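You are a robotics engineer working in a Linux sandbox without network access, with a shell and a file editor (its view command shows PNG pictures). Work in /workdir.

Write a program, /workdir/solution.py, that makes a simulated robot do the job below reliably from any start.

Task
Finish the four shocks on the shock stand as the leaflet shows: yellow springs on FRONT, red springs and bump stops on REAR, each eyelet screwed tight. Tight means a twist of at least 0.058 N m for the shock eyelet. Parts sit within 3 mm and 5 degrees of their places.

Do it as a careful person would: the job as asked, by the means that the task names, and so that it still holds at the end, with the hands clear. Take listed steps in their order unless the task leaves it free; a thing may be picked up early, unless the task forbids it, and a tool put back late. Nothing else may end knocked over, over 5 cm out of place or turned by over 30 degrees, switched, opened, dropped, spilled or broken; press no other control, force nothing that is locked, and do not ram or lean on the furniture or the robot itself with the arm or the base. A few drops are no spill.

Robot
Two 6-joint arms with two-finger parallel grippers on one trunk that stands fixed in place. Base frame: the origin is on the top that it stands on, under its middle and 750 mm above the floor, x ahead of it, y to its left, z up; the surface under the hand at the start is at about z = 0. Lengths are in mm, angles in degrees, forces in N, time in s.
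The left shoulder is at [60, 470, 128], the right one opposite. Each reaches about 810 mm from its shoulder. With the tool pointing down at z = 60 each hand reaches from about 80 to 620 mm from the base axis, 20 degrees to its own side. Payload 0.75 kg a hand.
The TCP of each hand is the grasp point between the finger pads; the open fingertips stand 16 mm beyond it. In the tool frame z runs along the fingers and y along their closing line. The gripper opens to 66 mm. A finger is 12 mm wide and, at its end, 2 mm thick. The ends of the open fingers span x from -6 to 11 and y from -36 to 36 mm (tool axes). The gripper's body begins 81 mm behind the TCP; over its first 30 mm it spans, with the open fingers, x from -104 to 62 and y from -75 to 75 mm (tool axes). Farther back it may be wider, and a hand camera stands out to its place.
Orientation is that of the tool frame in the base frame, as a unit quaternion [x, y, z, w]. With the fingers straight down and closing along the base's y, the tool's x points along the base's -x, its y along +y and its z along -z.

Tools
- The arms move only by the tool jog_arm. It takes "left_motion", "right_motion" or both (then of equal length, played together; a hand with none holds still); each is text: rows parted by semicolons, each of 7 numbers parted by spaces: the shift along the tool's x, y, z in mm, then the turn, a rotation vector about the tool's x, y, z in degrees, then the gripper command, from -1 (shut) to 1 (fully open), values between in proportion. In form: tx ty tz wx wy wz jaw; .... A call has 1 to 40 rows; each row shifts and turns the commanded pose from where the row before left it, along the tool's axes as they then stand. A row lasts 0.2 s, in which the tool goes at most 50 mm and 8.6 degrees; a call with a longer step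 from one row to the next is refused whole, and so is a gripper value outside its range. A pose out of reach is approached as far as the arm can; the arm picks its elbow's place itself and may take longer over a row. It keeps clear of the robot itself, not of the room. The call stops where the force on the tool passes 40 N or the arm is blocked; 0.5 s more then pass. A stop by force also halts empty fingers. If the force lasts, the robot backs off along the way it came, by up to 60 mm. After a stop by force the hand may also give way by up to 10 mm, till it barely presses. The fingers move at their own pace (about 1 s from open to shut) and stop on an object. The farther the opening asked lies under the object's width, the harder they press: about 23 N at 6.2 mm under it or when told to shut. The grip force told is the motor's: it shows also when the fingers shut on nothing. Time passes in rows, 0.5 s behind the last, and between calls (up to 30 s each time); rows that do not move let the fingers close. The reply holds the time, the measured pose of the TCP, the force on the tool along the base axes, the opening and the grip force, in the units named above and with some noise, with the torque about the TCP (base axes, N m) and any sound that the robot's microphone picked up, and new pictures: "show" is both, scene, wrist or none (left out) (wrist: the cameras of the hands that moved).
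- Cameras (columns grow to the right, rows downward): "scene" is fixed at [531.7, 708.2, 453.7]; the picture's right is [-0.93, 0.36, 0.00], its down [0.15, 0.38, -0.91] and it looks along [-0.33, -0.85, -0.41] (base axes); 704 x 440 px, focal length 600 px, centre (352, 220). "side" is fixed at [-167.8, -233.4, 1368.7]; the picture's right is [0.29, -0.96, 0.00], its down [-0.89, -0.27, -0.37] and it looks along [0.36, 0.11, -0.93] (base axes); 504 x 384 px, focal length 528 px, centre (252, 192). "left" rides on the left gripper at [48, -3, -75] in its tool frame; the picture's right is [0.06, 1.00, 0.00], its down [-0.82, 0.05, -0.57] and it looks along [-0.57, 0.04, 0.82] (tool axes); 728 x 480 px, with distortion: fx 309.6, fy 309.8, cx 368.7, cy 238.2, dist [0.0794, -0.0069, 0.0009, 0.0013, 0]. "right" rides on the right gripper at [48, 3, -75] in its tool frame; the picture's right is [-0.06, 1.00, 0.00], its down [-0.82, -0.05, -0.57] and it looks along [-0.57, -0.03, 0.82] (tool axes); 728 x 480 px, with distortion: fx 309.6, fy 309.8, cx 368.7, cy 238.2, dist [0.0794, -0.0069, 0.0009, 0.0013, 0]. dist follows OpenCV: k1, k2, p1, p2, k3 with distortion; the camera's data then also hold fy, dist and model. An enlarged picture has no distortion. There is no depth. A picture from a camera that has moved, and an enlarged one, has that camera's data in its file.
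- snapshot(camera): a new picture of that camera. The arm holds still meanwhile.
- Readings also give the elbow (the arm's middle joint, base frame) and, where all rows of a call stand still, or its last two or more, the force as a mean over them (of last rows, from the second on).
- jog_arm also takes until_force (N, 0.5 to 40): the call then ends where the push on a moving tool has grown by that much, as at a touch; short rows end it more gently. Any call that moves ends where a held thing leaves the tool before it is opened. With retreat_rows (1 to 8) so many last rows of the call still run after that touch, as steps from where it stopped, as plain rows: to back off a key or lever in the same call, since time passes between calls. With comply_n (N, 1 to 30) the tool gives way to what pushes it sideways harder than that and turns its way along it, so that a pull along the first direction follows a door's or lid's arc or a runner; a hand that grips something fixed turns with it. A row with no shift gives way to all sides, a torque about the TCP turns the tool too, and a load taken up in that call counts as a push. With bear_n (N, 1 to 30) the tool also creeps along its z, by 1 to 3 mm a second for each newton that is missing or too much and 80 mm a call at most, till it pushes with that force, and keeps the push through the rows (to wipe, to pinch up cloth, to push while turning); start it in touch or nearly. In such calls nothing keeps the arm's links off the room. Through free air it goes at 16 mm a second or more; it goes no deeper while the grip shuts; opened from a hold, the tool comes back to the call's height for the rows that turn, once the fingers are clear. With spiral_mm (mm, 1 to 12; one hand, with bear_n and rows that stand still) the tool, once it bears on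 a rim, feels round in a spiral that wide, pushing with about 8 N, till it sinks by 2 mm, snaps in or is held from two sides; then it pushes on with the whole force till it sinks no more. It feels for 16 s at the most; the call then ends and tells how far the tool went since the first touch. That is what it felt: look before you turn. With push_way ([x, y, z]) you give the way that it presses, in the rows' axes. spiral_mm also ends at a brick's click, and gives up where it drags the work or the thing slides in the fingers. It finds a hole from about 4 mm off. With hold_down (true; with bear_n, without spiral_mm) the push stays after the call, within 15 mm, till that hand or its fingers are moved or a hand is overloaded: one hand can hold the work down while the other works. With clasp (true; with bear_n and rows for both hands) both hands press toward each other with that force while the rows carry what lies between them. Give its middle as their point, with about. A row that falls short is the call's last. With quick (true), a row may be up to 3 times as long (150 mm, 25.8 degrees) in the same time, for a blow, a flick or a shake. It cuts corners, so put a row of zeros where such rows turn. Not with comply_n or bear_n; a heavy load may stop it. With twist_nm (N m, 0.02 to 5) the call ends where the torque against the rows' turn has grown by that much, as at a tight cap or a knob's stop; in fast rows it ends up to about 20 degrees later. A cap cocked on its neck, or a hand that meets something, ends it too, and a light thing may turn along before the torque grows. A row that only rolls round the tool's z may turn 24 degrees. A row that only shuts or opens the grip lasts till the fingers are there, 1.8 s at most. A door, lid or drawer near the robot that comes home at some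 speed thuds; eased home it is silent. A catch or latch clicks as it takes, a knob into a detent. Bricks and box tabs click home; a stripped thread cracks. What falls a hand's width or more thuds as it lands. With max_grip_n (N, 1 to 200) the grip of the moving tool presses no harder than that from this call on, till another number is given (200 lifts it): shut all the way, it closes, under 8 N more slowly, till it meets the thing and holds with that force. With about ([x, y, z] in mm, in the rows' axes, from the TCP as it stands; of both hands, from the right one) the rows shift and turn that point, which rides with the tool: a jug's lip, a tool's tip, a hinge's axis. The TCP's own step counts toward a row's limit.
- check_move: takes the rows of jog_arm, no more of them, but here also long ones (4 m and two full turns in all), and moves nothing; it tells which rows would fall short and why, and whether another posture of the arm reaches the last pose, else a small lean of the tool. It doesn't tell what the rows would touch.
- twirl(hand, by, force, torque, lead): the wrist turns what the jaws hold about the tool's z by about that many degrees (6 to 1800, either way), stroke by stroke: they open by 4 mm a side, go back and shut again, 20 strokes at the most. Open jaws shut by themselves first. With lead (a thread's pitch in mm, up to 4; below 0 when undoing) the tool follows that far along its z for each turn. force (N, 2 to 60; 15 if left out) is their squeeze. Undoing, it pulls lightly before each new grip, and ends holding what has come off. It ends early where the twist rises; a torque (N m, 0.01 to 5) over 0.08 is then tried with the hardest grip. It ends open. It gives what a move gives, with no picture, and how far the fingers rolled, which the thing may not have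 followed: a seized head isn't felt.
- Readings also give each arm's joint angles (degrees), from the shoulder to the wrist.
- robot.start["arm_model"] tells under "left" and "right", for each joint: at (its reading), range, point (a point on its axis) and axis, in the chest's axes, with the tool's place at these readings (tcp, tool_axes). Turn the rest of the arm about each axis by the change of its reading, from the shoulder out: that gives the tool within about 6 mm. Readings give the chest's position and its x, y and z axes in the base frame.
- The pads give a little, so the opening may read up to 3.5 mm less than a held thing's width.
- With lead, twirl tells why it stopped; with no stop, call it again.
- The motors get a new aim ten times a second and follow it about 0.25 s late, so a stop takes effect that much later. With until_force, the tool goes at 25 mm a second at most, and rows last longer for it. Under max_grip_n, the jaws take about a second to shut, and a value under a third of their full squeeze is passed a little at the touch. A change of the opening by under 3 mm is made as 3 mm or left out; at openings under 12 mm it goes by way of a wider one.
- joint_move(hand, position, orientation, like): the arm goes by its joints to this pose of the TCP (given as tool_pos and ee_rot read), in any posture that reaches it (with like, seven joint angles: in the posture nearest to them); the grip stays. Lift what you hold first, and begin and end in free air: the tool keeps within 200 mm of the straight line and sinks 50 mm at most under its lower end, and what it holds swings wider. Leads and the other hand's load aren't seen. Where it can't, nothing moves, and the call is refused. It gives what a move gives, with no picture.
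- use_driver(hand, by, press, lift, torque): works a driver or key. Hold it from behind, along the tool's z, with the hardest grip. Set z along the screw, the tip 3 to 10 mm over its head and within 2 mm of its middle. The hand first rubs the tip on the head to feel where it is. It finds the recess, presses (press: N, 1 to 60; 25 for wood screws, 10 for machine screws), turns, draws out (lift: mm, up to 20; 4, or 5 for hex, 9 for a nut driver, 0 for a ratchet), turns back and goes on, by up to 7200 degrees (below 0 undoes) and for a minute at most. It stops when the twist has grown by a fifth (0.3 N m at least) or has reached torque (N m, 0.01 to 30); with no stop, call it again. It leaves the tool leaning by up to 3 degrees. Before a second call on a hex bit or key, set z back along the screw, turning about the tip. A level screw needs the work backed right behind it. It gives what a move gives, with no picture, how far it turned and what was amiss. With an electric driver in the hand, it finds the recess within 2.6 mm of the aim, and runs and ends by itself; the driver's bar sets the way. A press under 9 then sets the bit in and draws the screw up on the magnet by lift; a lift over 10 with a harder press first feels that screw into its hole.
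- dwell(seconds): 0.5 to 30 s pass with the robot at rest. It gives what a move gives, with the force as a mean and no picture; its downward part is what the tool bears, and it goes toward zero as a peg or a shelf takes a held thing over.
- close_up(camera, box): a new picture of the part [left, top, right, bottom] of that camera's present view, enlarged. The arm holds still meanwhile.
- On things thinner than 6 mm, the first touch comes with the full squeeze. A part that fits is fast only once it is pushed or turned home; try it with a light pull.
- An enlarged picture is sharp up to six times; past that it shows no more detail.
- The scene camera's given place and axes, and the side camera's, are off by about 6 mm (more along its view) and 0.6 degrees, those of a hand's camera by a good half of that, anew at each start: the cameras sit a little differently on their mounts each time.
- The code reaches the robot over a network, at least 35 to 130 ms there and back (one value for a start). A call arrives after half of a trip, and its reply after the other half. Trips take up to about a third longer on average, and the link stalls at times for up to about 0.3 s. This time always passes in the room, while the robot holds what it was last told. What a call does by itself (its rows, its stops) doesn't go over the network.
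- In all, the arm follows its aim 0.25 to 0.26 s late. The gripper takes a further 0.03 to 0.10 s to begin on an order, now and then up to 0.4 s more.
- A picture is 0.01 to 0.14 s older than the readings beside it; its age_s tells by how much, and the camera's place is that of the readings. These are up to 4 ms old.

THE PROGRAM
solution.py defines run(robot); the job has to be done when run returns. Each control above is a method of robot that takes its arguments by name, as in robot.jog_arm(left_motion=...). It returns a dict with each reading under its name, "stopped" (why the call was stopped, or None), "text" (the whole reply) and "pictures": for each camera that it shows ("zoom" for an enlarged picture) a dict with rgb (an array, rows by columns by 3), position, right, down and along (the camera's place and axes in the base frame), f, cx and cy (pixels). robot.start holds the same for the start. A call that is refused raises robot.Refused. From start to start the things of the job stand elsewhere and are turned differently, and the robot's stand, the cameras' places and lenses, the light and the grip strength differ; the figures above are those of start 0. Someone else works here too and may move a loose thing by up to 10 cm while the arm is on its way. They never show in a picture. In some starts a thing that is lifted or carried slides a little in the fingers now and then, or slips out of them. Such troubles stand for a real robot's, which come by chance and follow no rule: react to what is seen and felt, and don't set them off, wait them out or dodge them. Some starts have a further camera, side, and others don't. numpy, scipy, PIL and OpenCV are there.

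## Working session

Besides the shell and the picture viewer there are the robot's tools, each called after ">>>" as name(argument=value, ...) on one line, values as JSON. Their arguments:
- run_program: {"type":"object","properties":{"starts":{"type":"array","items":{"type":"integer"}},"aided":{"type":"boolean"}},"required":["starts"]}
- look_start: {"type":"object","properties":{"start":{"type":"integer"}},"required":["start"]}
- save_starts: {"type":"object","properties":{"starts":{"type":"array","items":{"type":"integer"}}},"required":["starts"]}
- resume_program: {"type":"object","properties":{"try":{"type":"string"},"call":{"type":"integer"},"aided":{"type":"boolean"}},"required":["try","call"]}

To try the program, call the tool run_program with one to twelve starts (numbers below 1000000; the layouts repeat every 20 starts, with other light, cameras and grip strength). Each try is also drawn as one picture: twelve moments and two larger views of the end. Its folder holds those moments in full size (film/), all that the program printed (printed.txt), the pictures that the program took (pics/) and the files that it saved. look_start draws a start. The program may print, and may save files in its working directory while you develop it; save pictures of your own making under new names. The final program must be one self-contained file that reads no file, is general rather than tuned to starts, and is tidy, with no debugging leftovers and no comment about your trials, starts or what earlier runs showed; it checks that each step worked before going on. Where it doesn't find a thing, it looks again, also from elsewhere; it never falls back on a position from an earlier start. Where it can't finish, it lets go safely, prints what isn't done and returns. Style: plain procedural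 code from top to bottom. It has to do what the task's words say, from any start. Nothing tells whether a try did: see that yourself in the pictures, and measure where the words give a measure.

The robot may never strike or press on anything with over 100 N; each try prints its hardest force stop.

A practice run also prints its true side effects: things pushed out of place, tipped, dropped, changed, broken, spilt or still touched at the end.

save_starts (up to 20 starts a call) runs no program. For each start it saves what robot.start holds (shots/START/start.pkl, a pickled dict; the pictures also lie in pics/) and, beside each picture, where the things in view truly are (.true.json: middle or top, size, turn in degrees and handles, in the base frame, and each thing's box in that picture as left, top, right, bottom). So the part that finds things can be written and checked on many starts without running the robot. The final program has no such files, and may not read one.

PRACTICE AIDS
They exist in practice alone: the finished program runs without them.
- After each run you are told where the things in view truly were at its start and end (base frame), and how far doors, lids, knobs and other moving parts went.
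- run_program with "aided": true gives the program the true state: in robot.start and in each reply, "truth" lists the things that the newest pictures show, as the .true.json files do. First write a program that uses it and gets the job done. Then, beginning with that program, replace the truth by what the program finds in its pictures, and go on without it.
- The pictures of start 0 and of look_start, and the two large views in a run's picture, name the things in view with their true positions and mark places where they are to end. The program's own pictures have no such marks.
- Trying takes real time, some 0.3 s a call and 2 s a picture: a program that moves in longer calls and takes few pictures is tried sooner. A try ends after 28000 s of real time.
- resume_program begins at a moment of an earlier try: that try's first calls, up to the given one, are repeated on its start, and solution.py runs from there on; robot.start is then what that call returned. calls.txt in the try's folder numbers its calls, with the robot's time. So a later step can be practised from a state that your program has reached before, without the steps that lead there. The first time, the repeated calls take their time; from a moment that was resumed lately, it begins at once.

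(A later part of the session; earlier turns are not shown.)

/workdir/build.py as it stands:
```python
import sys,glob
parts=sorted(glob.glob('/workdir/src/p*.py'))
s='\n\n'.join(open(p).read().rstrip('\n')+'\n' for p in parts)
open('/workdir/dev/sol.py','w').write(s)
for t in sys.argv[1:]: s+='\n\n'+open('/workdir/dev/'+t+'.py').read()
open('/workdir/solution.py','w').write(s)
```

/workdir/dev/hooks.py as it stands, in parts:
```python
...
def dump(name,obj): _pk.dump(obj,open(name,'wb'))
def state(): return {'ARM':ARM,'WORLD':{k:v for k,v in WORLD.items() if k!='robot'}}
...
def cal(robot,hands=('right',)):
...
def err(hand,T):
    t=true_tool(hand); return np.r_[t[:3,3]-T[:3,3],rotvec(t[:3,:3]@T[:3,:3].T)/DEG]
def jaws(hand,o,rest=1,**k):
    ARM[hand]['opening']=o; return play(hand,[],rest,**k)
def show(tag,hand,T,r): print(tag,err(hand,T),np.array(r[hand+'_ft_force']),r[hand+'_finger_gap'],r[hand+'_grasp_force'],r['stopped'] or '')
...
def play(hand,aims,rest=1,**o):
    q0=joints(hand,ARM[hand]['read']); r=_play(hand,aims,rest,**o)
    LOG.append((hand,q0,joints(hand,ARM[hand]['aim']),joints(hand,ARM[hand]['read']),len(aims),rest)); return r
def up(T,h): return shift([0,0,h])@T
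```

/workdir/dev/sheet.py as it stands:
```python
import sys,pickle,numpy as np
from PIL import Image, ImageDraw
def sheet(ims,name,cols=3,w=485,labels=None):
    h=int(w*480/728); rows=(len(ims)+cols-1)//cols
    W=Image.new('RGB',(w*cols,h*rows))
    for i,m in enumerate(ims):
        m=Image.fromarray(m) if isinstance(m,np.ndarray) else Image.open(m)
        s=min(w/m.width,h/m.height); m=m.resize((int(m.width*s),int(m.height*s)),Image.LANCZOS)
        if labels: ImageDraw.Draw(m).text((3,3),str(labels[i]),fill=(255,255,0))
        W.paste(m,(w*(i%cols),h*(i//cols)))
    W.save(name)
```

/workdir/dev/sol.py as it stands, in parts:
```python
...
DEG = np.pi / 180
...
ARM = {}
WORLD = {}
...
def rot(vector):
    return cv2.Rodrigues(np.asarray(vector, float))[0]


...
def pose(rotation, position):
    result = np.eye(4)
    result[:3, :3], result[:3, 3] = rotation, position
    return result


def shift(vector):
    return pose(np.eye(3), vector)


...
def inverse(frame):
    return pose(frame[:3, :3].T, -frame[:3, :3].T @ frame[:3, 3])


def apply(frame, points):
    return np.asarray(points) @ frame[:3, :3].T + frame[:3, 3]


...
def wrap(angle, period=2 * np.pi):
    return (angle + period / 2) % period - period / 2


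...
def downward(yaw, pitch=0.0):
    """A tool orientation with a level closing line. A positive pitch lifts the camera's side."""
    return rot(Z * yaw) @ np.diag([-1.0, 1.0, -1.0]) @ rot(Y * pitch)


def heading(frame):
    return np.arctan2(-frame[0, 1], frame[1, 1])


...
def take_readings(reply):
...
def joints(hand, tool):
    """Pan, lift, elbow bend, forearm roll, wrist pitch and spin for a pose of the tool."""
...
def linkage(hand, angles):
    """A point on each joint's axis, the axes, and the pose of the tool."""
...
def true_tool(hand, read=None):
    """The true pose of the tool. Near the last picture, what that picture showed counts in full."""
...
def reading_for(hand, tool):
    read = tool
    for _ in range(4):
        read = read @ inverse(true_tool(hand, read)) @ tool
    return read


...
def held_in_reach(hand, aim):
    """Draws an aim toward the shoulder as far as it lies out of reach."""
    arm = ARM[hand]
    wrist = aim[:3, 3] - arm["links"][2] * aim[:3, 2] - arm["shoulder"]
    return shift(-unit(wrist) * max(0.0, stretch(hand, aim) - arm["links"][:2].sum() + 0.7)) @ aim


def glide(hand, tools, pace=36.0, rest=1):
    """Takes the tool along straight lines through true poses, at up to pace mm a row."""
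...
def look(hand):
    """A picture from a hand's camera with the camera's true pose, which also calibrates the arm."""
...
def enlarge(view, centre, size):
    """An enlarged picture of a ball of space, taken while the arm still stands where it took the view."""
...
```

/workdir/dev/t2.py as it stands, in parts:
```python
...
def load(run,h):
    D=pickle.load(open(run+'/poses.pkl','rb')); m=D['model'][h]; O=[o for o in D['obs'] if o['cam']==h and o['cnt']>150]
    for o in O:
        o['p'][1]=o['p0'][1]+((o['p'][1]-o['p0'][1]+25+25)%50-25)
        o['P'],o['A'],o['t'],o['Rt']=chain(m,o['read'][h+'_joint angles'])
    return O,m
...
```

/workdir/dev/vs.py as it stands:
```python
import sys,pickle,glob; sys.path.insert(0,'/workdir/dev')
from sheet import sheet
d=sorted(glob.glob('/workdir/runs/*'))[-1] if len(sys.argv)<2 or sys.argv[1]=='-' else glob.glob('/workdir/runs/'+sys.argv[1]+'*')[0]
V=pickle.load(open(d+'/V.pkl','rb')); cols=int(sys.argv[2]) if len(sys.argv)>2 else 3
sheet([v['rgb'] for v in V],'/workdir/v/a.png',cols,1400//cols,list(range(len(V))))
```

>>> run_program(starts=[0,1])

```text
start 0: the program ran to its end; ended at 371 s after 182 calls; force stops 0; side effects: none; picture: runs/014_start0/film.png
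truly, at the start (base frame, mm): preload collar middle [323.0, 152.0, 21.0], turned -65.0 degrees; short spring middle [430.0, 143.0, 47.0], turned -90.0 degrees; spring cup middle [465.0, 4.0, 22.0], turned -97.0 degrees; preload collar middle [512.0, -398.0, 5.0], turned 167.0 degrees; short spring middle [437.0, -215.0, 47.0], turned -131.0 degrees; spring cup middle [379.0, -405.0, 6.0], turned 147.0 degrees; preload collar middle [384.0, 96.0, 21.0], turned -44.0 degrees; long spring middle [430.0, 85.0, 54.0], turned -90.0 degrees; spring cup middle [213.0, 78.0, 22.0], turned -136.0 degrees; bump stop middle [448.0, 203.0, 22.0], turned -176.0 degrees; preload collar middle [176.0, -328.0, 5.0], turned -117.0 degrees; long spring middle [430.0, -293.0, 54.0], turned -90.0 degrees; spring cup middle [343.0, -254.0, 22.0], turned 84.0 degrees; bump stop middle [430.0, -351.0, 22.0], turned -90.0 degrees; shock eyelet middle [270.0, 201.0, 30.0], turned -90.0 degrees; shock eyelet middle [270.0, -351.0, 30.0], turned -90.0 degrees
truly, at the end (base frame, mm): preload collar middle [323.0, 152.0, 21.0], turned -65.0 degrees; short spring middle [430.0, 143.0, 47.0], turned -90.0 degrees; spring cup middle [465.0, 4.0, 22.0], turned -97.0 degrees; preload collar middle [512.0, -398.0, 5.0], turned 167.0 degrees; short spring middle [437.0, -215.0, 47.0], turned -131.0 degrees; spring cup middle [379.0, -405.0, 6.0], turned 147.0 degrees; preload collar middle [384.0, 96.0, 21.0], turned -44.0 degrees; long spring middle [430.0, 85.0, 54.0], turned -90.0 degrees; spring cup middle [213.0, 78.0, 22.0], turned -136.0 degrees; bump stop middle [448.0, 203.0, 22.0], turned -176.0 degrees; preload collar middle [176.0, -328.0, 5.0], turned -117.0 degrees; long spring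 middle [430.0, -293.0, 54.0], turned -90.0 degrees; spring cup middle [343.0, -254.0, 22.0], turned 84.0 degrees; bump stop middle [430.0, -351.0, 22.0], turned -90.0 degrees; shock eyelet middle [270.0, 201.0, 30.0], turned -90.0 degrees; shock eyelet middle [270.0, -351.0, 30.0], turned -90.0 degrees

start 1: the program ran to its end; ended at 388 s after 198 calls; force stops 0; side effects: none; picture: runs/014_start1/film.png
truly, at the start (base frame, mm): preload collar middle [231.0, 224.0, 21.0], turned 145.0 degrees; short spring middle [430.0, 243.0, 47.0], turned -90.0 degrees; spring cup middle [237.0, -43.0, 22.0], turned -75.0 degrees; preload collar middle [286.0, -170.0, 21.0], turned 25.0 degrees; short spring middle [430.0, -135.0, 47.0], turned -90.0 degrees; spring cup middle [177.0, -112.0, 6.0], turned 143.0 degrees; preload collar middle [221.0, 45.0, 21.0], turned 100.0 degrees; long spring middle [408.0, 190.0, 54.0], turned -179.0 degrees; spring cup middle [253.0, 120.0, 22.0], turned 106.0 degrees; bump stop middle [430.0, 301.0, 22.0], turned -90.0 degrees; preload collar middle [207.0, -300.0, 5.0], turned -68.0 degrees; long spring middle [415.0, -176.0, 54.0], turned 122.0 degrees; spring cup middle [322.0, -282.0, 22.0], turned 21.0 degrees; bump stop middle [430.0, -251.0, 22.0], turned -90.0 degrees; shock eyelet middle [291.0, 306.0, 21.0], turned 30.0 degrees; shock eyelet middle [270.0, -251.0, 30.0], turned -90.0 degrees
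truly, at the end (base frame, mm): preload collar middle [231.0, 224.0, 21.0], turned 145.0 degrees; short spring middle [430.0, 243.0, 47.0], turned -90.0 degrees; spring cup middle [237.0, -43.0, 22.0], turned -75.0 degrees; preload collar middle [286.0, -170.0, 21.0], turned 25.0 degrees; short spring middle [430.0, -135.0, 47.0], turned -90.0 degrees; spring cup middle [177.0, -112.0, 6.0], turned 143.0 degrees; preload collar middle [221.0, 45.0, 21.0], turned 100.0 degrees; long spring middle [408.0, 190.0, 54.0], turned -179.0 degrees; spring cup middle [253.0, 120.0, 22.0], turned 106.0 degrees; bump stop middle [430.0, 301.0, 22.0], turned -90.0 degrees; preload collar middle [207.0, -300.0, 5.0], turned -68.0 degrees; long spring middle [415.0, -176.0, 54.0], turned 122.0 degrees; spring cup middle [322.0, -282.0, 22.0], turned 21.0 degrees; bump stop middle [430.0, -251.0, 22.0], turned -90.0 degrees; shock eyelet middle [291.0, 306.0, 21.0], turned 30.0 degrees; shock eyelet middle [270.0, -251.0, 30.0], turned -90.0 degrees
```

```bash
cd /workdir; cat > /tmp/a.py <<'E'
import sys,pickle; sys.path.insert(0,'/workdir/dev')
import sol; from sol import *
np.set_printoptions(precision=2,suppress=True,linewidth=170)
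for r in ('014_start0','014_start1'):
    L,st=pickle.load(open(f'runs/{r}/log.pkl','rb')); sol.ARM.update(st['ARM'])
    L=L[-150:]
    for j in range(6):
        A=[];b=[]
        for hand,q0,qa,q,n,rest in L:
            if abs(qa[j]-q0[j])<1.0*DEG or (n>2 and abs(qa[j]-q0[j])<8*DEG): continue
            P,Ax,T=linkage(hand,q); s=np.sign(qa[j]-q0[j])
            g=lambda p: np.cross(p-P[j],-Z)@Ax[j]/300
            com=apply(T,[-15,0,-110])
            A.append([1,s*(n==2),s*(n>2),g(com),g(P[2]) if j==1 else 0,g(T[:3,3]+100*T[:3,0])-g(T[:3,3]) if j>2 else 0]); b.append((q[j]-qa[j])/DEG)
        A=np.array(A);b=np.array(b); x=np.linalg.lstsq(A,b,rcond=1e-6)[0]; e=b-A@x
        print(r,j,len(b),x,'rms %.2f'%e.std(),'short %.2f long %.2f'%(e[A[:,1]!=0].std(),e[A[:,2]!=0].std()),'mean %.2f'%(b-A[:,1:3]@x[1:3]).mean())
E
python3 /tmp/a.py
```

```text
014_start0 0 109 [ 0.17 -0.31 -0.19  0.    0.    0.  ] rms 0.18 short 0.15 long 0.25 mean 0.17
014_start0 1 99 [ 1.09 -0.61 -0.49 -0.49  1.47  0.  ] rms 0.30 short 0.28 long 0.35 mean 0.92
014_start0 2 94 [-0.58 -0.48 -0.27  0.96  0.    0.  ] rms 0.44 short 0.38 long 0.54 mean 0.37
014_start0 3 107 [ 0.02 -0.15 -0.04  2.24  0.    0.19] rms 0.14 short 0.12 long 0.16 mean 0.04
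014_start0 4 98 [ 0.2  -0.08  0.05 -0.26  0.   -0.07] rms 0.27 short 0.24 long 0.34 mean 0.21
014_start0 5 103 [ 0.13 -0.34 -0.34 -0.27  0.    1.82] rms 0.21 short 0.19 long 0.23 mean 0.14
014_start1 0 124 [-2.11 -1.55 -0.49  0.    0.    0.  ] rms 1.49 short 1.41 long 1.49 mean -2.11
014_start1 1 118 [ 24.22  -1.04  -0.81 -22.65  26.23   0.  ] rms 2.15 short 2.12 long 2.20 mean 3.03
014_start1 2 120 [-44.54  -1.88   0.36  42.56   0.     0.  ] rms 3.88 short 3.90 long 3.77 mean -2.55
014_start1 3 89 [ 0.74 -0.61 -0.04 -1.1   0.   -0.25] rms 0.67 short 0.60 long 0.81 mean 0.73
014_start1 4 100 [-0.02 -1.73  0.98 -0.11  0.   -0.64] rms 2.43 short 2.42 long 2.42 mean 0.05
014_start1 5 139 [-2.47 -1.69 -0.46 -0.12  0.    0.81] rms 1.72 short 1.48 long 2.06 mean -2.47
```

```bash
cd /workdir; cat > /tmp/a.py <<'E'
import sys,pickle; sys.path.insert(0,'/workdir/dev')
import sol; from sol import *
np.set_printoptions(precision=1,suppress=True,linewidth=170,sign=' ',floatmode='fixed')
for r in ('014_start0','014_start1'):
    L,st=pickle.load(open(f'runs/{r}/log.pkl','rb')); sol.ARM.update(st['ARM'])
    prev=None
    for i,(hand,q0,qa,q,n,rest) in enumerate(L):
        if n<=2: continue
        A=linkage(hand,qa)[2]; R=linkage(hand,q)[2]; D=R@inverse(A)
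        if r[-1]=='1' and i<75 or i%16==0: print(i,n,qa/DEG,(q-qa)/DEG,R[:3,3]-A[:3,3],A[:3,3])
E
python3 /tmp/a.py; tail -3 runs/014_start1/calls.txt | cut -c1-300
```

```text
0 4 [  25.6 -114.4  106.2   -0.5   98.8  -27.9] [ 0.3  0.5  0.0 -0.1  0.1  0.2] [ 0.4  0.8 -1.5] [ 212.7 -398.8  249.5]
16 16 [ 55.4 -52.4  39.4  -0.5 103.5  20.3] [-0.1  1.2  0.8  0.2  0.3  0.4] [ -0.5  -0.6 -14.0] [332.4 -78.2 237.5]
32 18 [ 13.9 -93.9  91.6  -0.5  92.8 -16.6] [ 0.4  1.1  0.5  0.1 -0.0  0.3] [-0.0  2.6 -8.1] [ 329.5 -405.0  245.2]
48 14 [ 13.4 -59.9  58.5  -0.5  92.0  17.6] [ 0.5  0.4  0.6 -0.1  0.5  0.7] [-4.0  3.0 -6.2] [ 499.3 -367.0  200.6]
64 35 [  37.8 -101.4  101.7   -0.5   90.3  -62.1] [ 0.2  0.9 -0.2 -0.3  0.6  0.9] [ 0.3 -0.1 -2.5] [ 248.8 -325.8  226.4]
80 10 [  33.4  -56.6   51.9   -0.5   95.3 -100.1] [ 0.4  0.9  0.8 -0.2 -0.2  0.6] [ -2.1   2.0 -11.8] [ 449.7 -215.1  207.9]
96 19 [ 37.3 -40.1  23.4  -0.5 107.3  31.3] [-0.1  0.5  1.1 -0.0  0.1  0.5] [ -0.9  -1.9 -10.1] [ 474.3 -156.9  211.6]
112 28 [ 44.3 -45.0  26.3  -0.5 109.3 104.7] [-0.2  0.3  1.3  0.2 -0.3 -0.0] [ 0.1 -1.4 -9.2] [ 417.6 -122.8  240.8]
128 6 [ 29.7 -57.7  45.3  -0.5 103.1 -94.7] [ 0.7  0.7  0.6 -0.1  0.4  1.0] [-3.6  3.6 -8.7] [ 455.6 -246.7  251.7]
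144 22 [ 22.4 -62.9  53.0  -0.5 100.4  68.5] [ 0.4  0.4  1.1  0.3  0.0 -0.3] [-3.5  3.1 -8.3] [ 461.1 -306.6  251.9]
160 28 [ 40.2 -61.2  56.1  -0.5  95.8  80.8] [-0.1  1.3  0.5  0.2  0.3 -0.0] [ -0.2  -0.9 -12.5] [ 400.2 -184.7  223.4]
176 16 [ 59.2 -59.9  56.4  -0.5  94.1  71.1] [-0.3  1.4 -0.8  0.2  1.1  0.6] [ 1.7  0.1 -6.8] [292.2 -83.7 211.2]
0 9 [ 49.4 -66.4  62.9   7.7  99.9  50.3] [-0.3  0.4  1.0 -0.1 -0.2 -0.4] [ 0.9 -3.2 -7.3] [ 300.0 -150.0  230.0]
1 9 [ 51.5 -64.5  66.3   0.0  90.7   9.3] [-0.3  0.3  0.5  0.2 -0.2  0.0] [ 0.6 -1.6 -4.6] [ 323.1 -139.2  195.7]
2 13 [ 49.1 -71.5  76.7 -12.1  96.9 -52.9] [-0.3  1.4  0.2  0.3 -0.0  0.1] [ 1.2 -0.0 -9.9] [ 323.4 -229.3  200.3]
3 12 [  34.7  -70.8   75.9   -0.2   87.7 -117.3] [ 0.2  0.2  1.1 -0.0 -0.2  0.2] [-3.3 -1.0 -6.5] [ 380.8 -248.7  191.1]
4 17 [ 39.0 -93.4 106.8   5.8  65.4 -25.2] [-0.2  1.0  0.3  0.1 -0.1 -0.2] [ 0.4 -0.9 -7.0] [ 291.5 -259.2  168.7]
5 13 [ 63.1 -76.6  89.8 -10.2  76.9  73.6] [-0.2  0.3  1.1  0.2 -0.4 -0.2] [-1.2 -3.7 -7.3] [ 254.9 -161.7  160.5]
6 22 [ 56.2 -36.4  21.3 -13.0 124.0 -40.8] [-0.2  0.3  1.2  0.1 -0.2  0.6] [ 0.5 -2.0 -7.8] [ 352.4 -100.3  203.1]
7 11 [ 49.1 -67.4  86.3   4.6  88.1  16.1] [ 0.4  1.5 -0.2 -0.1  0.2  0.1] [-1.9  1.5 -8.2] [ 272.6 -200.1  123.0]
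8 8 [ 68.0 -49.7  38.6  -0.2 103.8  43.2] [-0.2 -0.1  1.8 -0.0 -0.4 -0.2] [ 0.4 -3.7 -8.2] [241.5 -22.5 219.4]
12 5 [ 65.6 -78.2  73.7  -2.0  95.0  36.7] [ 0.0  1.6 -0.6  0.0  0.8  0.1] [ 0.7  2.7 -7.1] [ 215.0 -145.2  251.6]
16 20 [ 56.1 -35.6  12.2  -0.2 116.1 -77.1] [ 0.3  0.5  0.6 -0.1 -0.2  0.5] [-1.5  1.6 -7.5] [347.7 -43.4 225.8]
20 21 [ 19.2 -67.3  69.0   4.1  70.3 -14.1] [ 0.4  1.6  0.0 -0.1  0.3  0.0] [ -0.1   3.3 -14.1] [ 508.5 -299.2  212.1]
24 12 [ 59.2 -86.6  90.5  -0.2  88.8  -8.3] [-0.1  0.3  0.7 -0.1  0.2 -0.1] [-0.9 -3.0 -5.0] [ 218.7 -205.9  213.5]
28 8 [ 30.0 -72.6  72.7   7.5  86.7 -54.3] [ 0.2  0.6  0.5 -0.2  0.3  0.4] [-2.1 -0.6 -6.9] [ 395.6 -246.0  222.1]
32 21 [  26.1 -100.4   94.8   -0.3   98.3   55.2] [ 0.6  0.9  0.0 -0.2  0.0  0.0] [ 0.8  2.6 -3.7] [ 270.3 -367.9  258.4]
36 16 [ 38.1 -84.0  87.4 -20.2 107.3 128.7] [ 0.2  0.2  0.6  0.5  0.1 -0.4] [-3.1  0.8 -4.0] [ 306.3 -360.8  239.6]
40 20 [ 30.3 -52.5  46.0  -0.3  99.2  35.6] [ 0.3  0.7  0.3  0.1  0.4  0.4] [-2.2  1.6 -7.2] [ 470.1 -231.1  205.1]
44 24 [ 35.4 -81.3  85.5  29.0  76.7 -72.8] [ 0.4  1.0  0.3 -0.5 -0.2  0.7] [-0.2  1.4 -9.1] [ 313.6 -173.7  235.6]
48 31 [ 41.0 -96.3  96.7  -0.2  92.3  96.3] [ 0.5  1.0 -0.1  0.0  0.1 -0.0] [-0.3  3.0 -3.9] [ 254.5 -302.3  230.3]
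52 5 [ 43.6 -70.8  73.3 -10.5  91.2  93.1] [-0.1  0.7  0.3  0.5  0.3  0.5] [-1.9 -0.3 -6.6] [ 365.7 -228.9  208.1]
56 21 [ 50.6 -74.8  74.6  -0.2  92.9 -22.1] [-0.2  1.1 -0.3 -0.0  0.6  0.6] [ 1.6 -0.1 -5.4] [ 295.9 -184.0  224.6]
60 11 [ 40.5 -97.8 104.8  20.0  78.5 -74.0] [ 0.7  0.6  0.2 -0.3 -0.1  0.7] [-1.8  1.4 -4.5] [ 224.3 -241.5  207.5]
64 12 [ 25.1 -62.9  55.8  -0.3  99.8 -47.1] [ 0.3  0.5  0.8  0.3 -0.2 -0.0] [-1.9  2.5 -7.9] [ 447.5 -289.4  237.8]
68 17 [ 77.6 -73.3  82.6 -33.7  77.5  81.8] [-1.1 -0.3  1.3  1.3 -0.8 -1.9] [ 2.3 -5.7 -7.1] [ 251.8 -102.3  205.8]
72 18 [ 39.8 -51.5  36.2  -0.2 108.1 -33.7] [-1.8  6.3 -9.2  1.8  3.1 -2.5] [21.5  5.5 -8.0] [ 421.6 -169.8  247.6]
80 26 [ 33.0 -68.2  64.2  -0.3  96.8  47.6] [-2.1  4.6 -4.8  1.7  0.3 -4.0] [23.5  4.1 -9.4] [ 398.5 -251.4  234.1]
96 12 [ 63.7 -77.9  74.4  -0.2  96.2  11.8] [-4.2  2.1 -1.0  1.0 -1.4 -5.6] [26.1 -0.1 -8.1] [ 217.7 -152.9  245.9]
112 4 [  21.5  -98.6   95.6   -0.3   95.8 -103.0] [-3.4  4.7 -1.8  1.9 -2.6 -5.0] [ 26.0   0.2 -12.5] [ 287.5 -381.7  246.7]
128 17 [ 59.6 -66.5  62.5  -0.2  96.7  45.7] [-3.4  1.8 -1.8  1.2 -0.5 -4.1] [23.1 -2.1 -3.8] [ 269.1 -115.2  230.1]
144 27 [ 25.9 -76.8  72.7  -0.3  96.9  26.0] [-2.6  4.9 -4.2  1.6 -0.1 -4.2] [ 26.2  -0.4 -10.3] [ 383.6 -314.2  247.9]
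160 33 [ 60.0 -53.4  43.0  -0.2 103.2 137.0] [-4.3  0.9 -1.4 -0.2  0.2 -4.1] [ 32.4 -15.4  -0.4] [294.4 -65.3 228.7]
176 13 [ 69.1 -67.8  61.6  -0.2  98.9  33.8] [-4.9 -0.5  1.3 -0.3 -1.2 -3.8] [ 32.3 -14.8  -3.0] [205.2 -92.6 244.1]
196 386.1 s jog_arm
197 387.3 s jog_arm
198 388.5 s jog_arm
```

```bash
cd /workdir
cat >> dev/hooks.py <<'E'
SAG0=np.array([0,0.9,0.55,0,0.15,0.1])*DEG
FR=np.array([0.3,0.5,0.4,0.15,0.1,0.3])*DEG
def appr(hand,T,run_up=12):
    """one consistent approach from above; learns the bias"""
    a=ARM[hand]; R=reading_for(hand,T); q=joints(hand,R)
    d=q-joints(hand,up(R,run_up)); s=np.where(np.abs(d)>0.25*DEG,np.sign(d),1); s[1]=1
    P,A,_=linkage(hand,q); J=np.cross(A,R[:3,3]-P).T
    if d[1]<0.8*DEG:
        x=np.linalg.lstsq(np.r_[J,A.T*20][:,[0,2,3,4,5]],-np.r_[J,A.T*20][:,1],rcond=None)[0]
        d=d+(0.8*DEG-d[1])*np.r_[x[0],1,x[1:]]; s=np.where(np.abs(d)>0.25*DEG,np.sign(d),1)
    pre=s*np.maximum(1.3*DEG-np.abs(d),0)
    aim=q-a['sag']+FR*s
    qs=[aim-d-pre]*2+[aim-d-pre/2,aim-d]+[aim-d*(1-k/4) for k in (1,2,3,4)]
    r=play(hand,[held_in_reach(hand,linkage(hand,x)[2]) for x in qs],1)
    a['last']=(q,d/run_up); return r
def learn(hand,g=0.7):
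    a=ARM[hand]; a['sag']=a['sag']+g*(joints(hand,a['read'])-a['last'][0])
def push(hand,mm,**o):
    a=ARM[hand]; q=joints(hand,a['aim']); n=int(abs(mm)/3)+1
    return play(hand,[linkage(hand,q+a['last'][1]*mm*(k+1)/n)[2] for k in range(n)],1,**o)
def hover(hand,T,tol=0.6,n=5):
    for i in range(n):
        r=appr(hand,T); e=err(hand,T); learn(hand,0.9 if i==0 else 0.5)
        if np.hypot(*e[:2])<tol and abs(e[2])<1.5: break
    print('hover',i,e); return r
E
cat > dev/e3.py <<'E'
def run(robot):
    off=cal(robot); hand='right'; a=ARM[hand]; V=[]; a['sag']=SAG0.copy()
    P=np.array([270,-351,16.])+off; G=pose(downward(90*DEG),P+[0,0,14.5+16])
    a['opening']=26; glide(hand,[up(G,170),up(G,35)]); v=look(hand); V.append(enlarge(v,P+[0,0,14],50))
    hover(hand,up(G,16)); r=appr(hand,G); show('at',hand,G,r); v=look(hand); V.append(enlarge(v,P+[0,0,14],40))
    r=jaws(hand,0); show('shut',hand,G,r)
    inhand=apply(inverse(true_tool(hand)),P); print('inhand',inhand); inhand[1]=0
    r=glide(hand,[up(G,25),up(G,170)]); show('lift',hand,G,r)
    S=np.array([350,-159,147.])+off; T=pose(downward(110*DEG),S)@shift(-inhand)
    glide(hand,[up(T,40),up(T,18)]); v=look(hand); V.append(enlarge(v,S+[0,0,20],50))
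    hover(hand,up(T,4)); v=look(hand); V.append(enlarge(v,S+[0,0,10],40))
    for k in range(4): r=push(hand,3); show('push',hand,T,r)
    v=look(hand); V.append(enlarge(v,S+[0,0,10],40))
    for k in range(4):
        r=play(hand,[a['aim']@pose(rot(Z*8*DEG*j),[0,0,0]) for j in range(1,7)],1); show('turn',hand,T,r); print(r['right_torque'],r['text'][-150:] if k==0 else '')
    v=look(hand); V.append(enlarge(v,S+[0,0,10],40))
    r=jaws(hand,26); show('open',hand,T,r); v=look(hand); V.append(enlarge(v,S+[0,0,10],40))
    dump('V.pkl',V); dump('S.pkl',(state(),T,S))
E
python3 build.py hooks e3
```

```text
(no output)
```

>>> run_program(starts=[0])

```text
start 0: the program ran to its end; ended at 56 s after 40 calls; force stops 0; side effects: none; picture: runs/015_start0/film.png
truly, at the start (base frame, mm): preload collar middle [323.0, 152.0, 21.0], turned -65.0 degrees; short spring middle [430.0, 143.0, 47.0], turned -90.0 degrees; spring cup middle [465.0, 4.0, 22.0], turned -97.0 degrees; preload collar middle [512.0, -398.0, 5.0], turned 167.0 degrees; short spring middle [437.0, -215.0, 47.0], turned -131.0 degrees; spring cup middle [379.0, -405.0, 6.0], turned 147.0 degrees; preload collar middle [384.0, 96.0, 21.0], turned -44.0 degrees; long spring middle [430.0, 85.0, 54.0], turned -90.0 degrees; spring cup middle [213.0, 78.0, 22.0], turned -136.0 degrees; bump stop middle [448.0, 203.0, 22.0], turned -176.0 degrees; preload collar middle [176.0, -328.0, 5.0], turned -117.0 degrees; long spring middle [430.0, -293.0, 54.0], turned -90.0 degrees; spring cup middle [343.0, -254.0, 22.0], turned 84.0 degrees; bump stop middle [430.0, -351.0, 22.0], turned -90.0 degrees; shock eyelet middle [270.0, 201.0, 30.0], turned -90.0 degrees; shock eyelet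 middle [270.0, -351.0, 30.0], turned -90.0 degrees
truly, at the end (base frame, mm): preload collar middle [323.0, 152.0, 21.0], turned -65.0 degrees; short spring middle [430.0, 143.0, 47.0], turned -90.0 degrees; spring cup middle [465.0, 4.0, 22.0], turned -97.0 degrees; preload collar middle [512.0, -398.0, 5.0], turned 167.0 degrees; short spring middle [437.0, -215.0, 47.0], turned -131.0 degrees; spring cup middle [379.0, -405.0, 6.0], turned 147.0 degrees; preload collar middle [384.0, 96.0, 21.0], turned -44.0 degrees; long spring middle [430.0, 85.0, 54.0], turned -90.0 degrees; spring cup middle [213.0, 78.0, 22.0], turned -136.0 degrees; bump stop middle [448.0, 203.0, 22.0], turned -176.0 degrees; preload collar middle [176.0, -328.0, 5.0], turned -117.0 degrees; long spring middle [430.0, -293.0, 54.0], turned -90.0 degrees; spring cup middle [343.0, -254.0, 22.0], turned 83.0 degrees; bump stop middle [430.0, -351.0, 22.0], turned -90.0 degrees; shock eyelet middle [270.0, 201.0, 30.0], turned -90.0 degrees; shock eyelet middle [350.0, -159.0, 157.0], turned 98.0 degrees
hover 4 [-1.13  0.03 -0.49 -0.08 -0.02  0.01]
at [ 0.69 -0.11 -0.17 -0.10  0.13  0.14] [ 0.20 -0.30  1.70] 25.9 0.1 
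shut [ 0.76  0.52  0.07  0.17  0.02  0.07] [ 1.40  0.50  4.90] 5.9 23.0 
inhand [  0.62   0.75  30.57]
lift [  1.99  -1.19 169.14  -0.16   0.47   0.39] [-0.50  0.80 -3.70] 5.9 23.4 
hover 4 [ 1.04  0.35 -1.63 -0.18  0.12  0.18]
push [ 1.18  0.10  0.23 -0.28  0.17  0.17] [ 0.40  0.30  1.60] 5.9 22.7 
push [ 0.77 -0.09 -2.98 -0.40  0.40  0.17] [-0.30  0.20  0.40] 5.9 22.8 
push [ 0.47 -0.09 -3.98 -0.40  0.40  0.16] [-0.30 -0.10  6.10] 5.9 22.7 
push [ 0.57 -0.09 -3.98 -0.40  0.40  0.16] [-0.40 -1.70  7.00] 5.9 23.0 
turn [  1.10  -0.27  -4.36  -0.55   0.08 -47.68] [ 1.50  0.70  6.90] 5.9 23.2 
[0.0, 0.08, 0.05]  turn about the tool's z of: [190.0, -160.0]
chest position: [-0.0, 0.1, 127.9]
chest axes: [[1.0, 0.0, 0.0001], [0.0, 1.0, 0.0], [-0.0001, 0.0, 1.0]]
turn [  1.80  -0.97  -4.37  -0.68  -0.33 -95.66] [-0.60 -3.90  5.30] 5.9 22.9 
[0.11, 0.0, 0.08] 
turn [   1.70   -1.77   -4.47   -0.73   -0.84 -143.74] [ 1.60 -1.20  8.80] 5.9 23.3 
[0.0, 0.09, 0.05] 
turn [  1.10  -2.07  -4.58   0.74   1.25 168.14] [-1.30 -2.80  8.70] 5.9 23.4 
[0.01, -0.13, 0.04] 
open [ -0.34  -2.52  -3.67   0.91   1.55 168.14] [-1.20 -1.20  0.00] 25.9 0.1
```

```bash
cd /workdir; head -8 runs/015_start0/printed.txt; python3 dev/vs.py
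```

```text
hover 4 [-1.13  0.03 -0.49 -0.08 -0.02  0.01]
at [ 0.69 -0.11 -0.17 -0.10  0.13  0.14] [ 0.20 -0.30  1.70] 25.9 0.1 
shut [ 0.76  0.52  0.07  0.17  0.02  0.07] [ 1.40  0.50  4.90] 5.9 23.0 
inhand [  0.62   0.75  30.57]
lift [  1.99  -1.19 169.14  -0.16   0.47   0.39] [-0.50  0.80 -3.70] 5.9 23.4 
hover 4 [ 1.04  0.35 -1.63 -0.18  0.12  0.18]
push [ 1.18  0.10  0.23 -0.28  0.17  0.17] [ 0.40  0.30  1.60] 5.9 22.7 
push [ 0.77 -0.09 -2.98 -0.40  0.40  0.17] [-0.30  0.20  0.40] 5.9 22.8 
```

View /workdir/v/a.png

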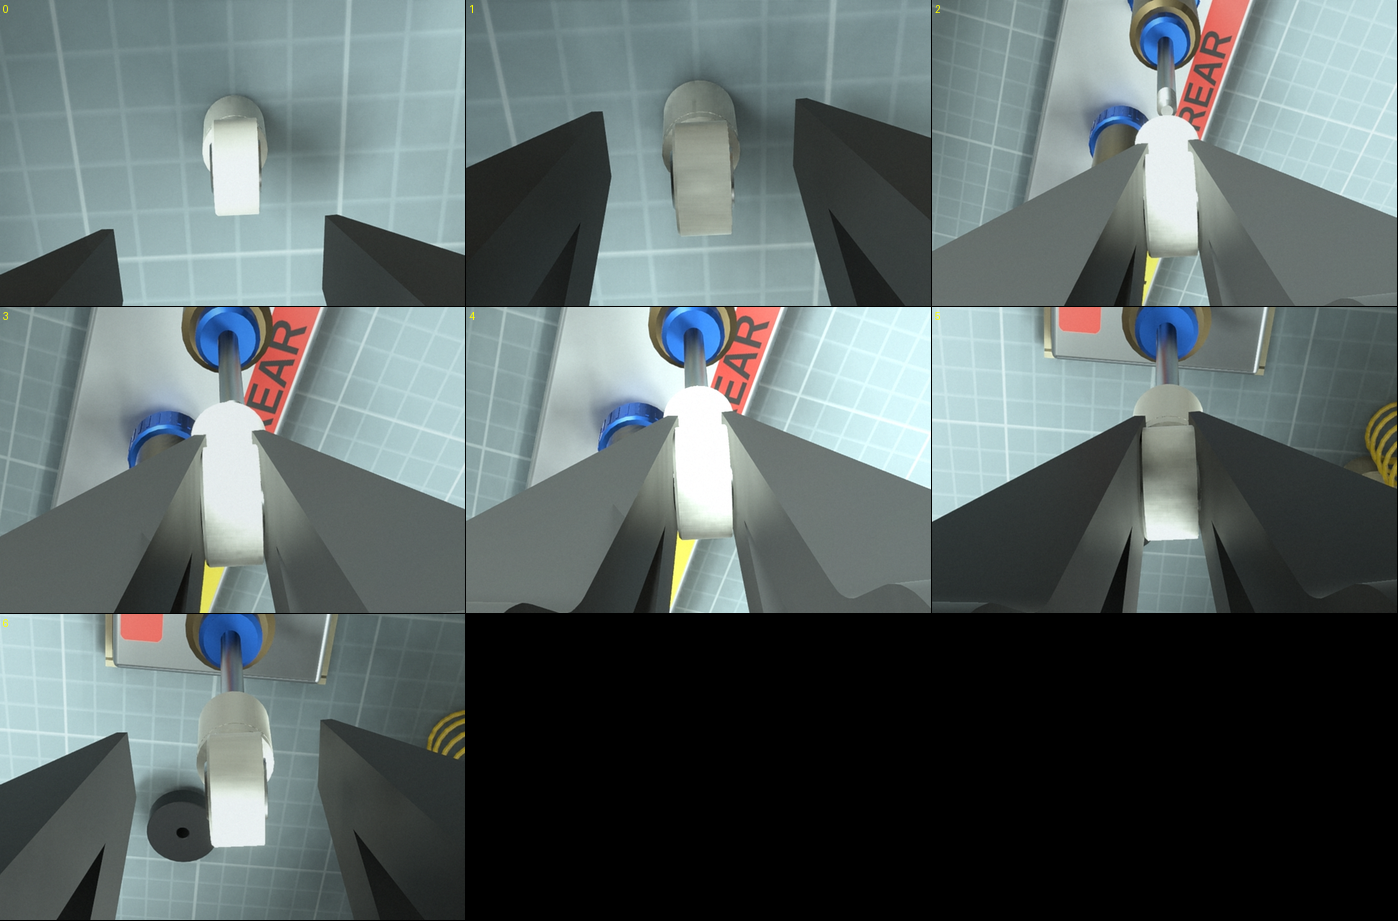

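```bash
cd /workdir; cat >> dev/hooks.py <<'E'
def restore(robot,path):
    x=_pk.load(open('/workdir/runs/'+path,'rb')); ARM.update(x[0]['ARM']); WORLD.update(x[0]['WORLD']); WORLD['robot']=robot; return x[1:]
def brief(r): return ' | '.join(l for l in r['text'].split('\n') if not l.startswith(('left','chest','right_')))
E
cat > dev/e3.py <<'E'
def run(robot):
    T,S=restore(robot,'015_start0/S.pkl'); hand='right'; a=ARM[hand]; V=[]
    for k in range(5):
        r=take_readings(robot.twirl(hand=hand,by=1080,force=15,torque=0.075,lead=0.8)); show('tw',hand,T,r); print(brief(r)); v=look(hand); V.append(enlarge(v,S+[0,0,10],50))
    dump('V.pkl',V)
E
python3 build.py hooks e3; tail -2 runs/015_start0/calls.txt
```

```text
39 55.3 s snapshot
40 55.7 s close_up
```

>>> resume_program(try="015_start0", call=40)

```text
start 0: the program ran to its end; ended at 329 s after 15 calls; force stops 0; side effects: none; picture: runs/016_start0/film.png
truly, at the start (base frame, mm): preload collar middle [323.0, 152.0, 21.0], turned -65.0 degrees; short spring middle [430.0, 143.0, 47.0], turned -90.0 degrees; spring cup middle [465.0, 4.0, 22.0], turned -97.0 degrees; preload collar middle [512.0, -398.0, 5.0], turned 167.0 degrees; short spring middle [437.0, -215.0, 47.0], turned -131.0 degrees; spring cup middle [379.0, -405.0, 6.0], turned 147.0 degrees; preload collar middle [384.0, 96.0, 21.0], turned -44.0 degrees; long spring middle [430.0, 85.0, 54.0], turned -90.0 degrees; spring cup middle [213.0, 78.0, 22.0], turned -136.0 degrees; bump stop middle [448.0, 203.0, 22.0], turned -176.0 degrees; preload collar middle [176.0, -328.0, 5.0], turned -117.0 degrees; long spring middle [430.0, -293.0, 54.0], turned -90.0 degrees; spring cup middle [343.0, -254.0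, 22.0], turned 84.0 degrees; bump stop middle [430.0, -351.0, 22.0], turned -90.0 degrees; shock eyelet middle [270.0, 201.0, 30.0], turned -90.0 degrees; shock eyelet middle [270.0, -351.0, 30.0], turned -90.0 degrees
truly, at the end (base frame, mm): preload collar middle [323.0, 152.0, 21.0], turned -65.0 degrees; short spring middle [430.0, 143.0, 47.0], turned -90.0 degrees; spring cup middle [465.0, 4.0, 22.0], turned -97.0 degrees; preload collar middle [512.0, -398.0, 5.0], turned 167.0 degrees; short spring middle [437.0, -215.0, 47.0], turned -131.0 degrees; spring cup middle [379.0, -405.0, 6.0], turned 147.0 degrees; preload collar middle [384.0, 96.0, 21.0], turned -44.0 degrees; long spring middle [430.0, 85.0, 54.0], turned -90.0 degrees; spring cup middle [213.0, 78.0, 22.0], turned -136.0 degrees; bump stop middle [448.0, 203.0, 22.0], turned -176.0 degrees; preload collar middle [176.0, -328.0, 5.0], turned -117.0 degrees; long spring middle [430.0, -293.0, 54.0], turned -90.0 degrees; spring cup middle [343.0, -254.0, 22.0], turned 83.0 degrees; bump stop middle [430.0, -351.0, 22.0], turned -90.0 degrees; shock eyelet middle [270.0, 201.0, 30.0], turned -90.0 degrees; shock eyelet middle [350.0, -159.0, 154.0], turned 90.0 degrees
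tw [  0.52  -2.17  -3.70   1.34   2.38 148.82] [ 2.40  2.90  0.90] 32.7 0.1 
clock: 120.0 | fingers rolled: 416.0 | strokes: 5
tw [  -1.24   -0.37   -5.90   -2.43   -0.52 -138.03] [ 1.50 -0.10  2.20] 6.2 22.9 the grip shut on nothing
clock: 164.1 | fingers rolled: 213.0 | strokes: 3 | stopped: the grip shut on nothing
tw [   1.83    0.50    0.22   -2.00   -1.53 -172.02] [-0.60 -1.40 -0.60] 65.9 0.0 the twist at the wrist rose to the torque asked for
clock: 266.2 | fingers rolled: 483.0 | strokes: 8 | stopped: the twist at the wrist rose to the torque asked for
tw [   1.07    2.06    1.56    1.78    2.28  175.49] [-2.30 -0.80 -1.00] 65.9 0.0 the twist at the wrist rose to the torque asked for
clock: 301.9 | fingers rolled: 13.0 | strokes: 2 | stopped: the twist at the wrist rose to the torque asked for
tw [  0.85   2.93   1.59  -1.67   0.01 -19.62] [ 1.70  2.30  1.00] 32.9 0.0 the twist at the wrist rose to the torque asked for
clock: 328.2 | fingers rolled: 14.0 | strokes: 2 | stopped: the twist at the wrist rose to the torque asked for
```

```bash
cd /workdir; python3 dev/vs.py
```

```text
(no output)
```

View /workdir/v/a.png

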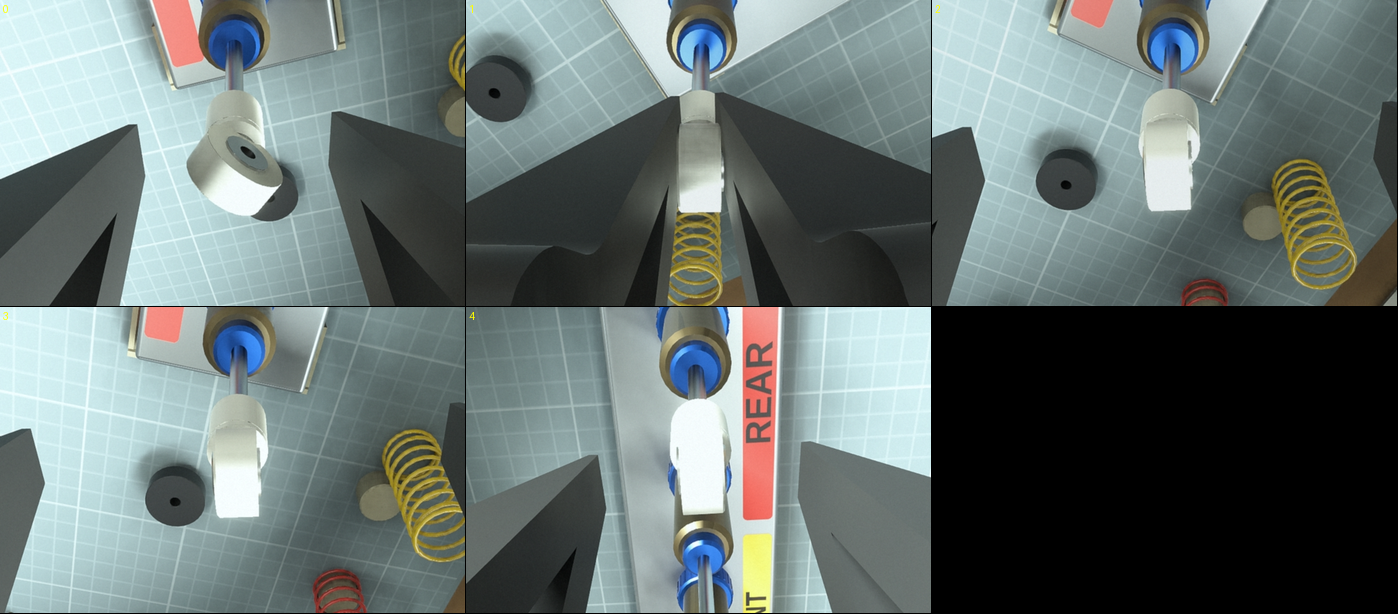

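```bash
cd /workdir; cat > dev/e3.py <<'E'
def spin(hand,deg,per=20,**o):
    a=ARM[hand]; n=int(np.ceil(abs(deg)/per)); j=2*a['opening']/66-1
    r=take_readings(WORLD['robot'].jog_arm(**{hand+'_motion':';'.join(['0 0 0 0 0 %f %f'%(deg/n,j)]*n+['0 0 0 0 0 0 %f'%j]*3)},**o))
    a['aim']=a['aim']@pose(rot(Z*deg*DEG),[0,0,0]); return r
def run(robot):
    T,S=restore(robot,'015_start0/S.pkl'); hand='right'; a=ARM[hand]; V=[]
    def rep(tag,r):
        t=true_tool(hand); print(tag,t[:3,3]-S,'yaw %.1f lag %.2f'%(heading(t)/DEG,wrap(heading(a['read'])-heading(a['aim']))/DEG),r['right_torque'][2],r['right_finger_gap'],r['right_grasp_force'],brief(r)[14:])
    print(robot.jog_arm(right_motion='0 0 0 0 0 0 -0.2;0 0 0 0 0 0 -0.2;0 0 0 0 0 0 -0.2')['text'][-900:])
    for k in range(8):
        spin(hand,-180); y=heading(true_tool(hand))
        G=pose(downward(y),S+[0,0,26.5-0.4*k]); appr(hand,G); learn(hand); appr(hand,G); learn(hand,0.4)
        r=jaws(hand,0); rep('shut',r)
        done=False
        for i in range(1 if k<4 else 9):
            r=spin(hand,180 if k<4 else 20 if i<8 else 20); 
            if k<4 or r['right_torque'][2]>0.1 or i==8: rep('turn',r)
            if abs(wrap(heading(a['read'])-heading(a['aim'])))>1.1*DEG: done=True; break
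        if done: break
        jaws(hand,26)
    for i in range(25):
        r=spin(hand,3); rep('more',r)
    jaws(hand,26); v=look(hand); V.append(enlarge(v,S+[0,0,10],50))
    dump('V.pkl',V)
E
python3 build.py hooks e3
```

```text
(no output)
```

>>> resume_program(try="015_start0", call=40)

```text
start 0: the program ran to its end; ended at 233 s after 108 calls; force stops 0; side effects: shock eye is still touched; picture: runs/017_start0/film.png
truly, at the start (base frame, mm): preload collar middle [323.0, 152.0, 21.0], turned -65.0 degrees; short spring middle [430.0, 143.0, 47.0], turned -90.0 degrees; spring cup middle [465.0, 4.0, 22.0], turned -97.0 degrees; preload collar middle [512.0, -398.0, 5.0], turned 167.0 degrees; short spring middle [437.0, -215.0, 47.0], turned -131.0 degrees; spring cup middle [379.0, -405.0, 6.0], turned 147.0 degrees; preload collar middle [384.0, 96.0, 21.0], turned -44.0 degrees; long spring middle [430.0, 85.0, 54.0], turned -90.0 degrees; spring cup middle [213.0, 78.0, 22.0], turned -136.0 degrees; bump stop middle [448.0, 203.0, 22.0], turned -176.0 degrees; preload collar middle [176.0, -328.0, 5.0], turned -117.0 degrees; long spring middle [430.0, -293.0, 54.0], turned -90.0 degrees; spring cup middle [343.0, -254.0, 22.0], turned 84.0 degrees; bump stop middle [430.0, -351.0, 22.0], turned -90.0 degrees; shock eyelet middle [270.0, 201.0, 30.0], turned -90.0 degrees; shock eyelet middle [270.0, -351.0, 30.0], turned -90.0 degrees
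truly, at the end (base frame, mm): preload collar middle [323.0, 152.0, 21.0], turned -65.0 degrees; short spring middle [430.0, 143.0, 47.0], turned -90.0 degrees; spring cup middle [465.0, 4.0, 22.0], turned -97.0 degrees; preload collar middle [512.0, -398.0, 5.0], turned 167.0 degrees; short spring middle [437.0, -215.0, 47.0], turned -131.0 degrees; spring cup middle [379.0, -405.0, 6.0], turned 147.0 degrees; preload collar middle [384.0, 96.0, 21.0], turned -44.0 degrees; long spring middle [430.0, 85.0, 54.0], turned -90.0 degrees; spring cup middle [213.0, 78.0, 22.0], turned -136.0 degrees; bump stop middle [448.0, 203.0, 22.0], turned -176.0 degrees; preload collar middle [176.0, -328.0, 5.0], turned -117.0 degrees; long spring middle [430.0, -293.0, 54.0], turned -90.0 degrees; spring cup middle [343.0, -254.0, 22.0], turned 84.0 degrees; bump stop middle [430.0, -351.0, 22.0], turned -90.0 degrees; shock eyelet middle [270.0, 201.0, 30.0], turned -90.0 degrees; shock eyelet middle [357.0, -159.0, 156.0], turned -70.0 degrees
ool's z of: [20.0, -320.0]
more [-3.90  1.41 28.64] yaw -103.4 lag 1.23 0.05 0.0 17.4  right joints allow a turn about the tool's z of: [20.0, -320.0]
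more [-3.99  1.61 28.64] yaw -106.6 lag 1.12 0.1 0.0 17.0  right joints allow a turn about the tool's z of: [20.0, -320.0]
more [-4.19  1.71 28.54] yaw -109.7 lag 0.93 0.04 0.0 16.8  right joints allow a turn about the tool's z of: [10.0, -330.0]
more [-4.28  1.81 28.54] yaw -112.6 lag 1.04 0.09 0.0 17.1  right joints allow a turn about the tool's z of: [10.0, -330.0]
more [-4.28  2.01 28.64] yaw -115.5 lag 1.15 0.07 0.0 17.0  right joints allow a turn about the tool's z of: [10.0, -330.0]
more [-4.37  2.21 28.64] yaw -118.5 lag 1.22 0.09 0.0 16.9  right joints allow a turn about the tool's z of: [10.0, -340.0]
more [-4.66  2.21 28.74] yaw -121.5 lag 1.14 0.05 0.0 17.2  right joints allow a turn about the tool's z of: [0.0, -340.0]
more [-4.56  2.31 28.73] yaw -124.3 lag 1.42 0.02 0.0 17.1  right joints allow a turn about the tool's z of: [0.0, -340.0]
more [-4.46  2.51 28.74] yaw -127.4 lag 1.29 0.05 0.0 17.0  right joints allow a turn about the tool's z of: [0.0, -350.0]
more [-4.75  2.61 28.75] yaw -127.9 lag 3.78 0.05 0.0 16.8  right joints allow a turn about the tool's z of: [0.0, -350.0]
more [-4.75  2.61 28.85] yaw -127.9 lag 6.78 0.06 0.0 17.1  right joints allow a turn about the tool's z of: [0.0, -350.0]
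more [-4.75  2.51 28.75] yaw -127.9 lag 9.78 0.04 0.0 17.2  right joints allow a turn about the tool's z of: [0.0, -350.0]
more [-4.64  2.51 28.86] yaw -128.3 lag 12.37 0.09 0.0 17.1  right joints allow a turn about the tool's z of: [0.0, -350.0]
more [-4.64  2.51 28.86] yaw -128.3 lag 15.37 0.05 0.0 16.8  right joints allow a turn about the tool's z of: [0.0, -350.0]
more [-4.44  2.51 28.86] yaw -128.4 lag 18.26 0.04 0.0 17.0  right joints allow a turn about the tool's z of: [0.0, -350.0]
more [-4.33  2.41 28.96] yaw -128.7 lag 21.01 0.09 0.0 17.1  right joints allow a turn about the tool's z of: [0.0, -350.0]
more [-4.13  2.31 28.97] yaw -128.8 lag 23.90 0.04 0.0 17.6  right joints allow a turn about the tool's z of: [0.0, -350.0]
more [-3.33  2.40 29.17] yaw -128.8 lag 26.85 0.04 0.0 16.9  right joints allow a turn about the tool's z of: [0.0, -350.0]
more [-3.11  2.20 29.28] yaw -129.2 lag 29.49 0.08 0.0 17.5  right joints allow a turn about the tool's z of: [0.0, -350.0]
more [-3.01  2.10 29.38] yaw -129.2 lag 32.49 0.06 0.0 17.2  right joints allow a turn about the tool's z of: [0.0, -350.0]
```

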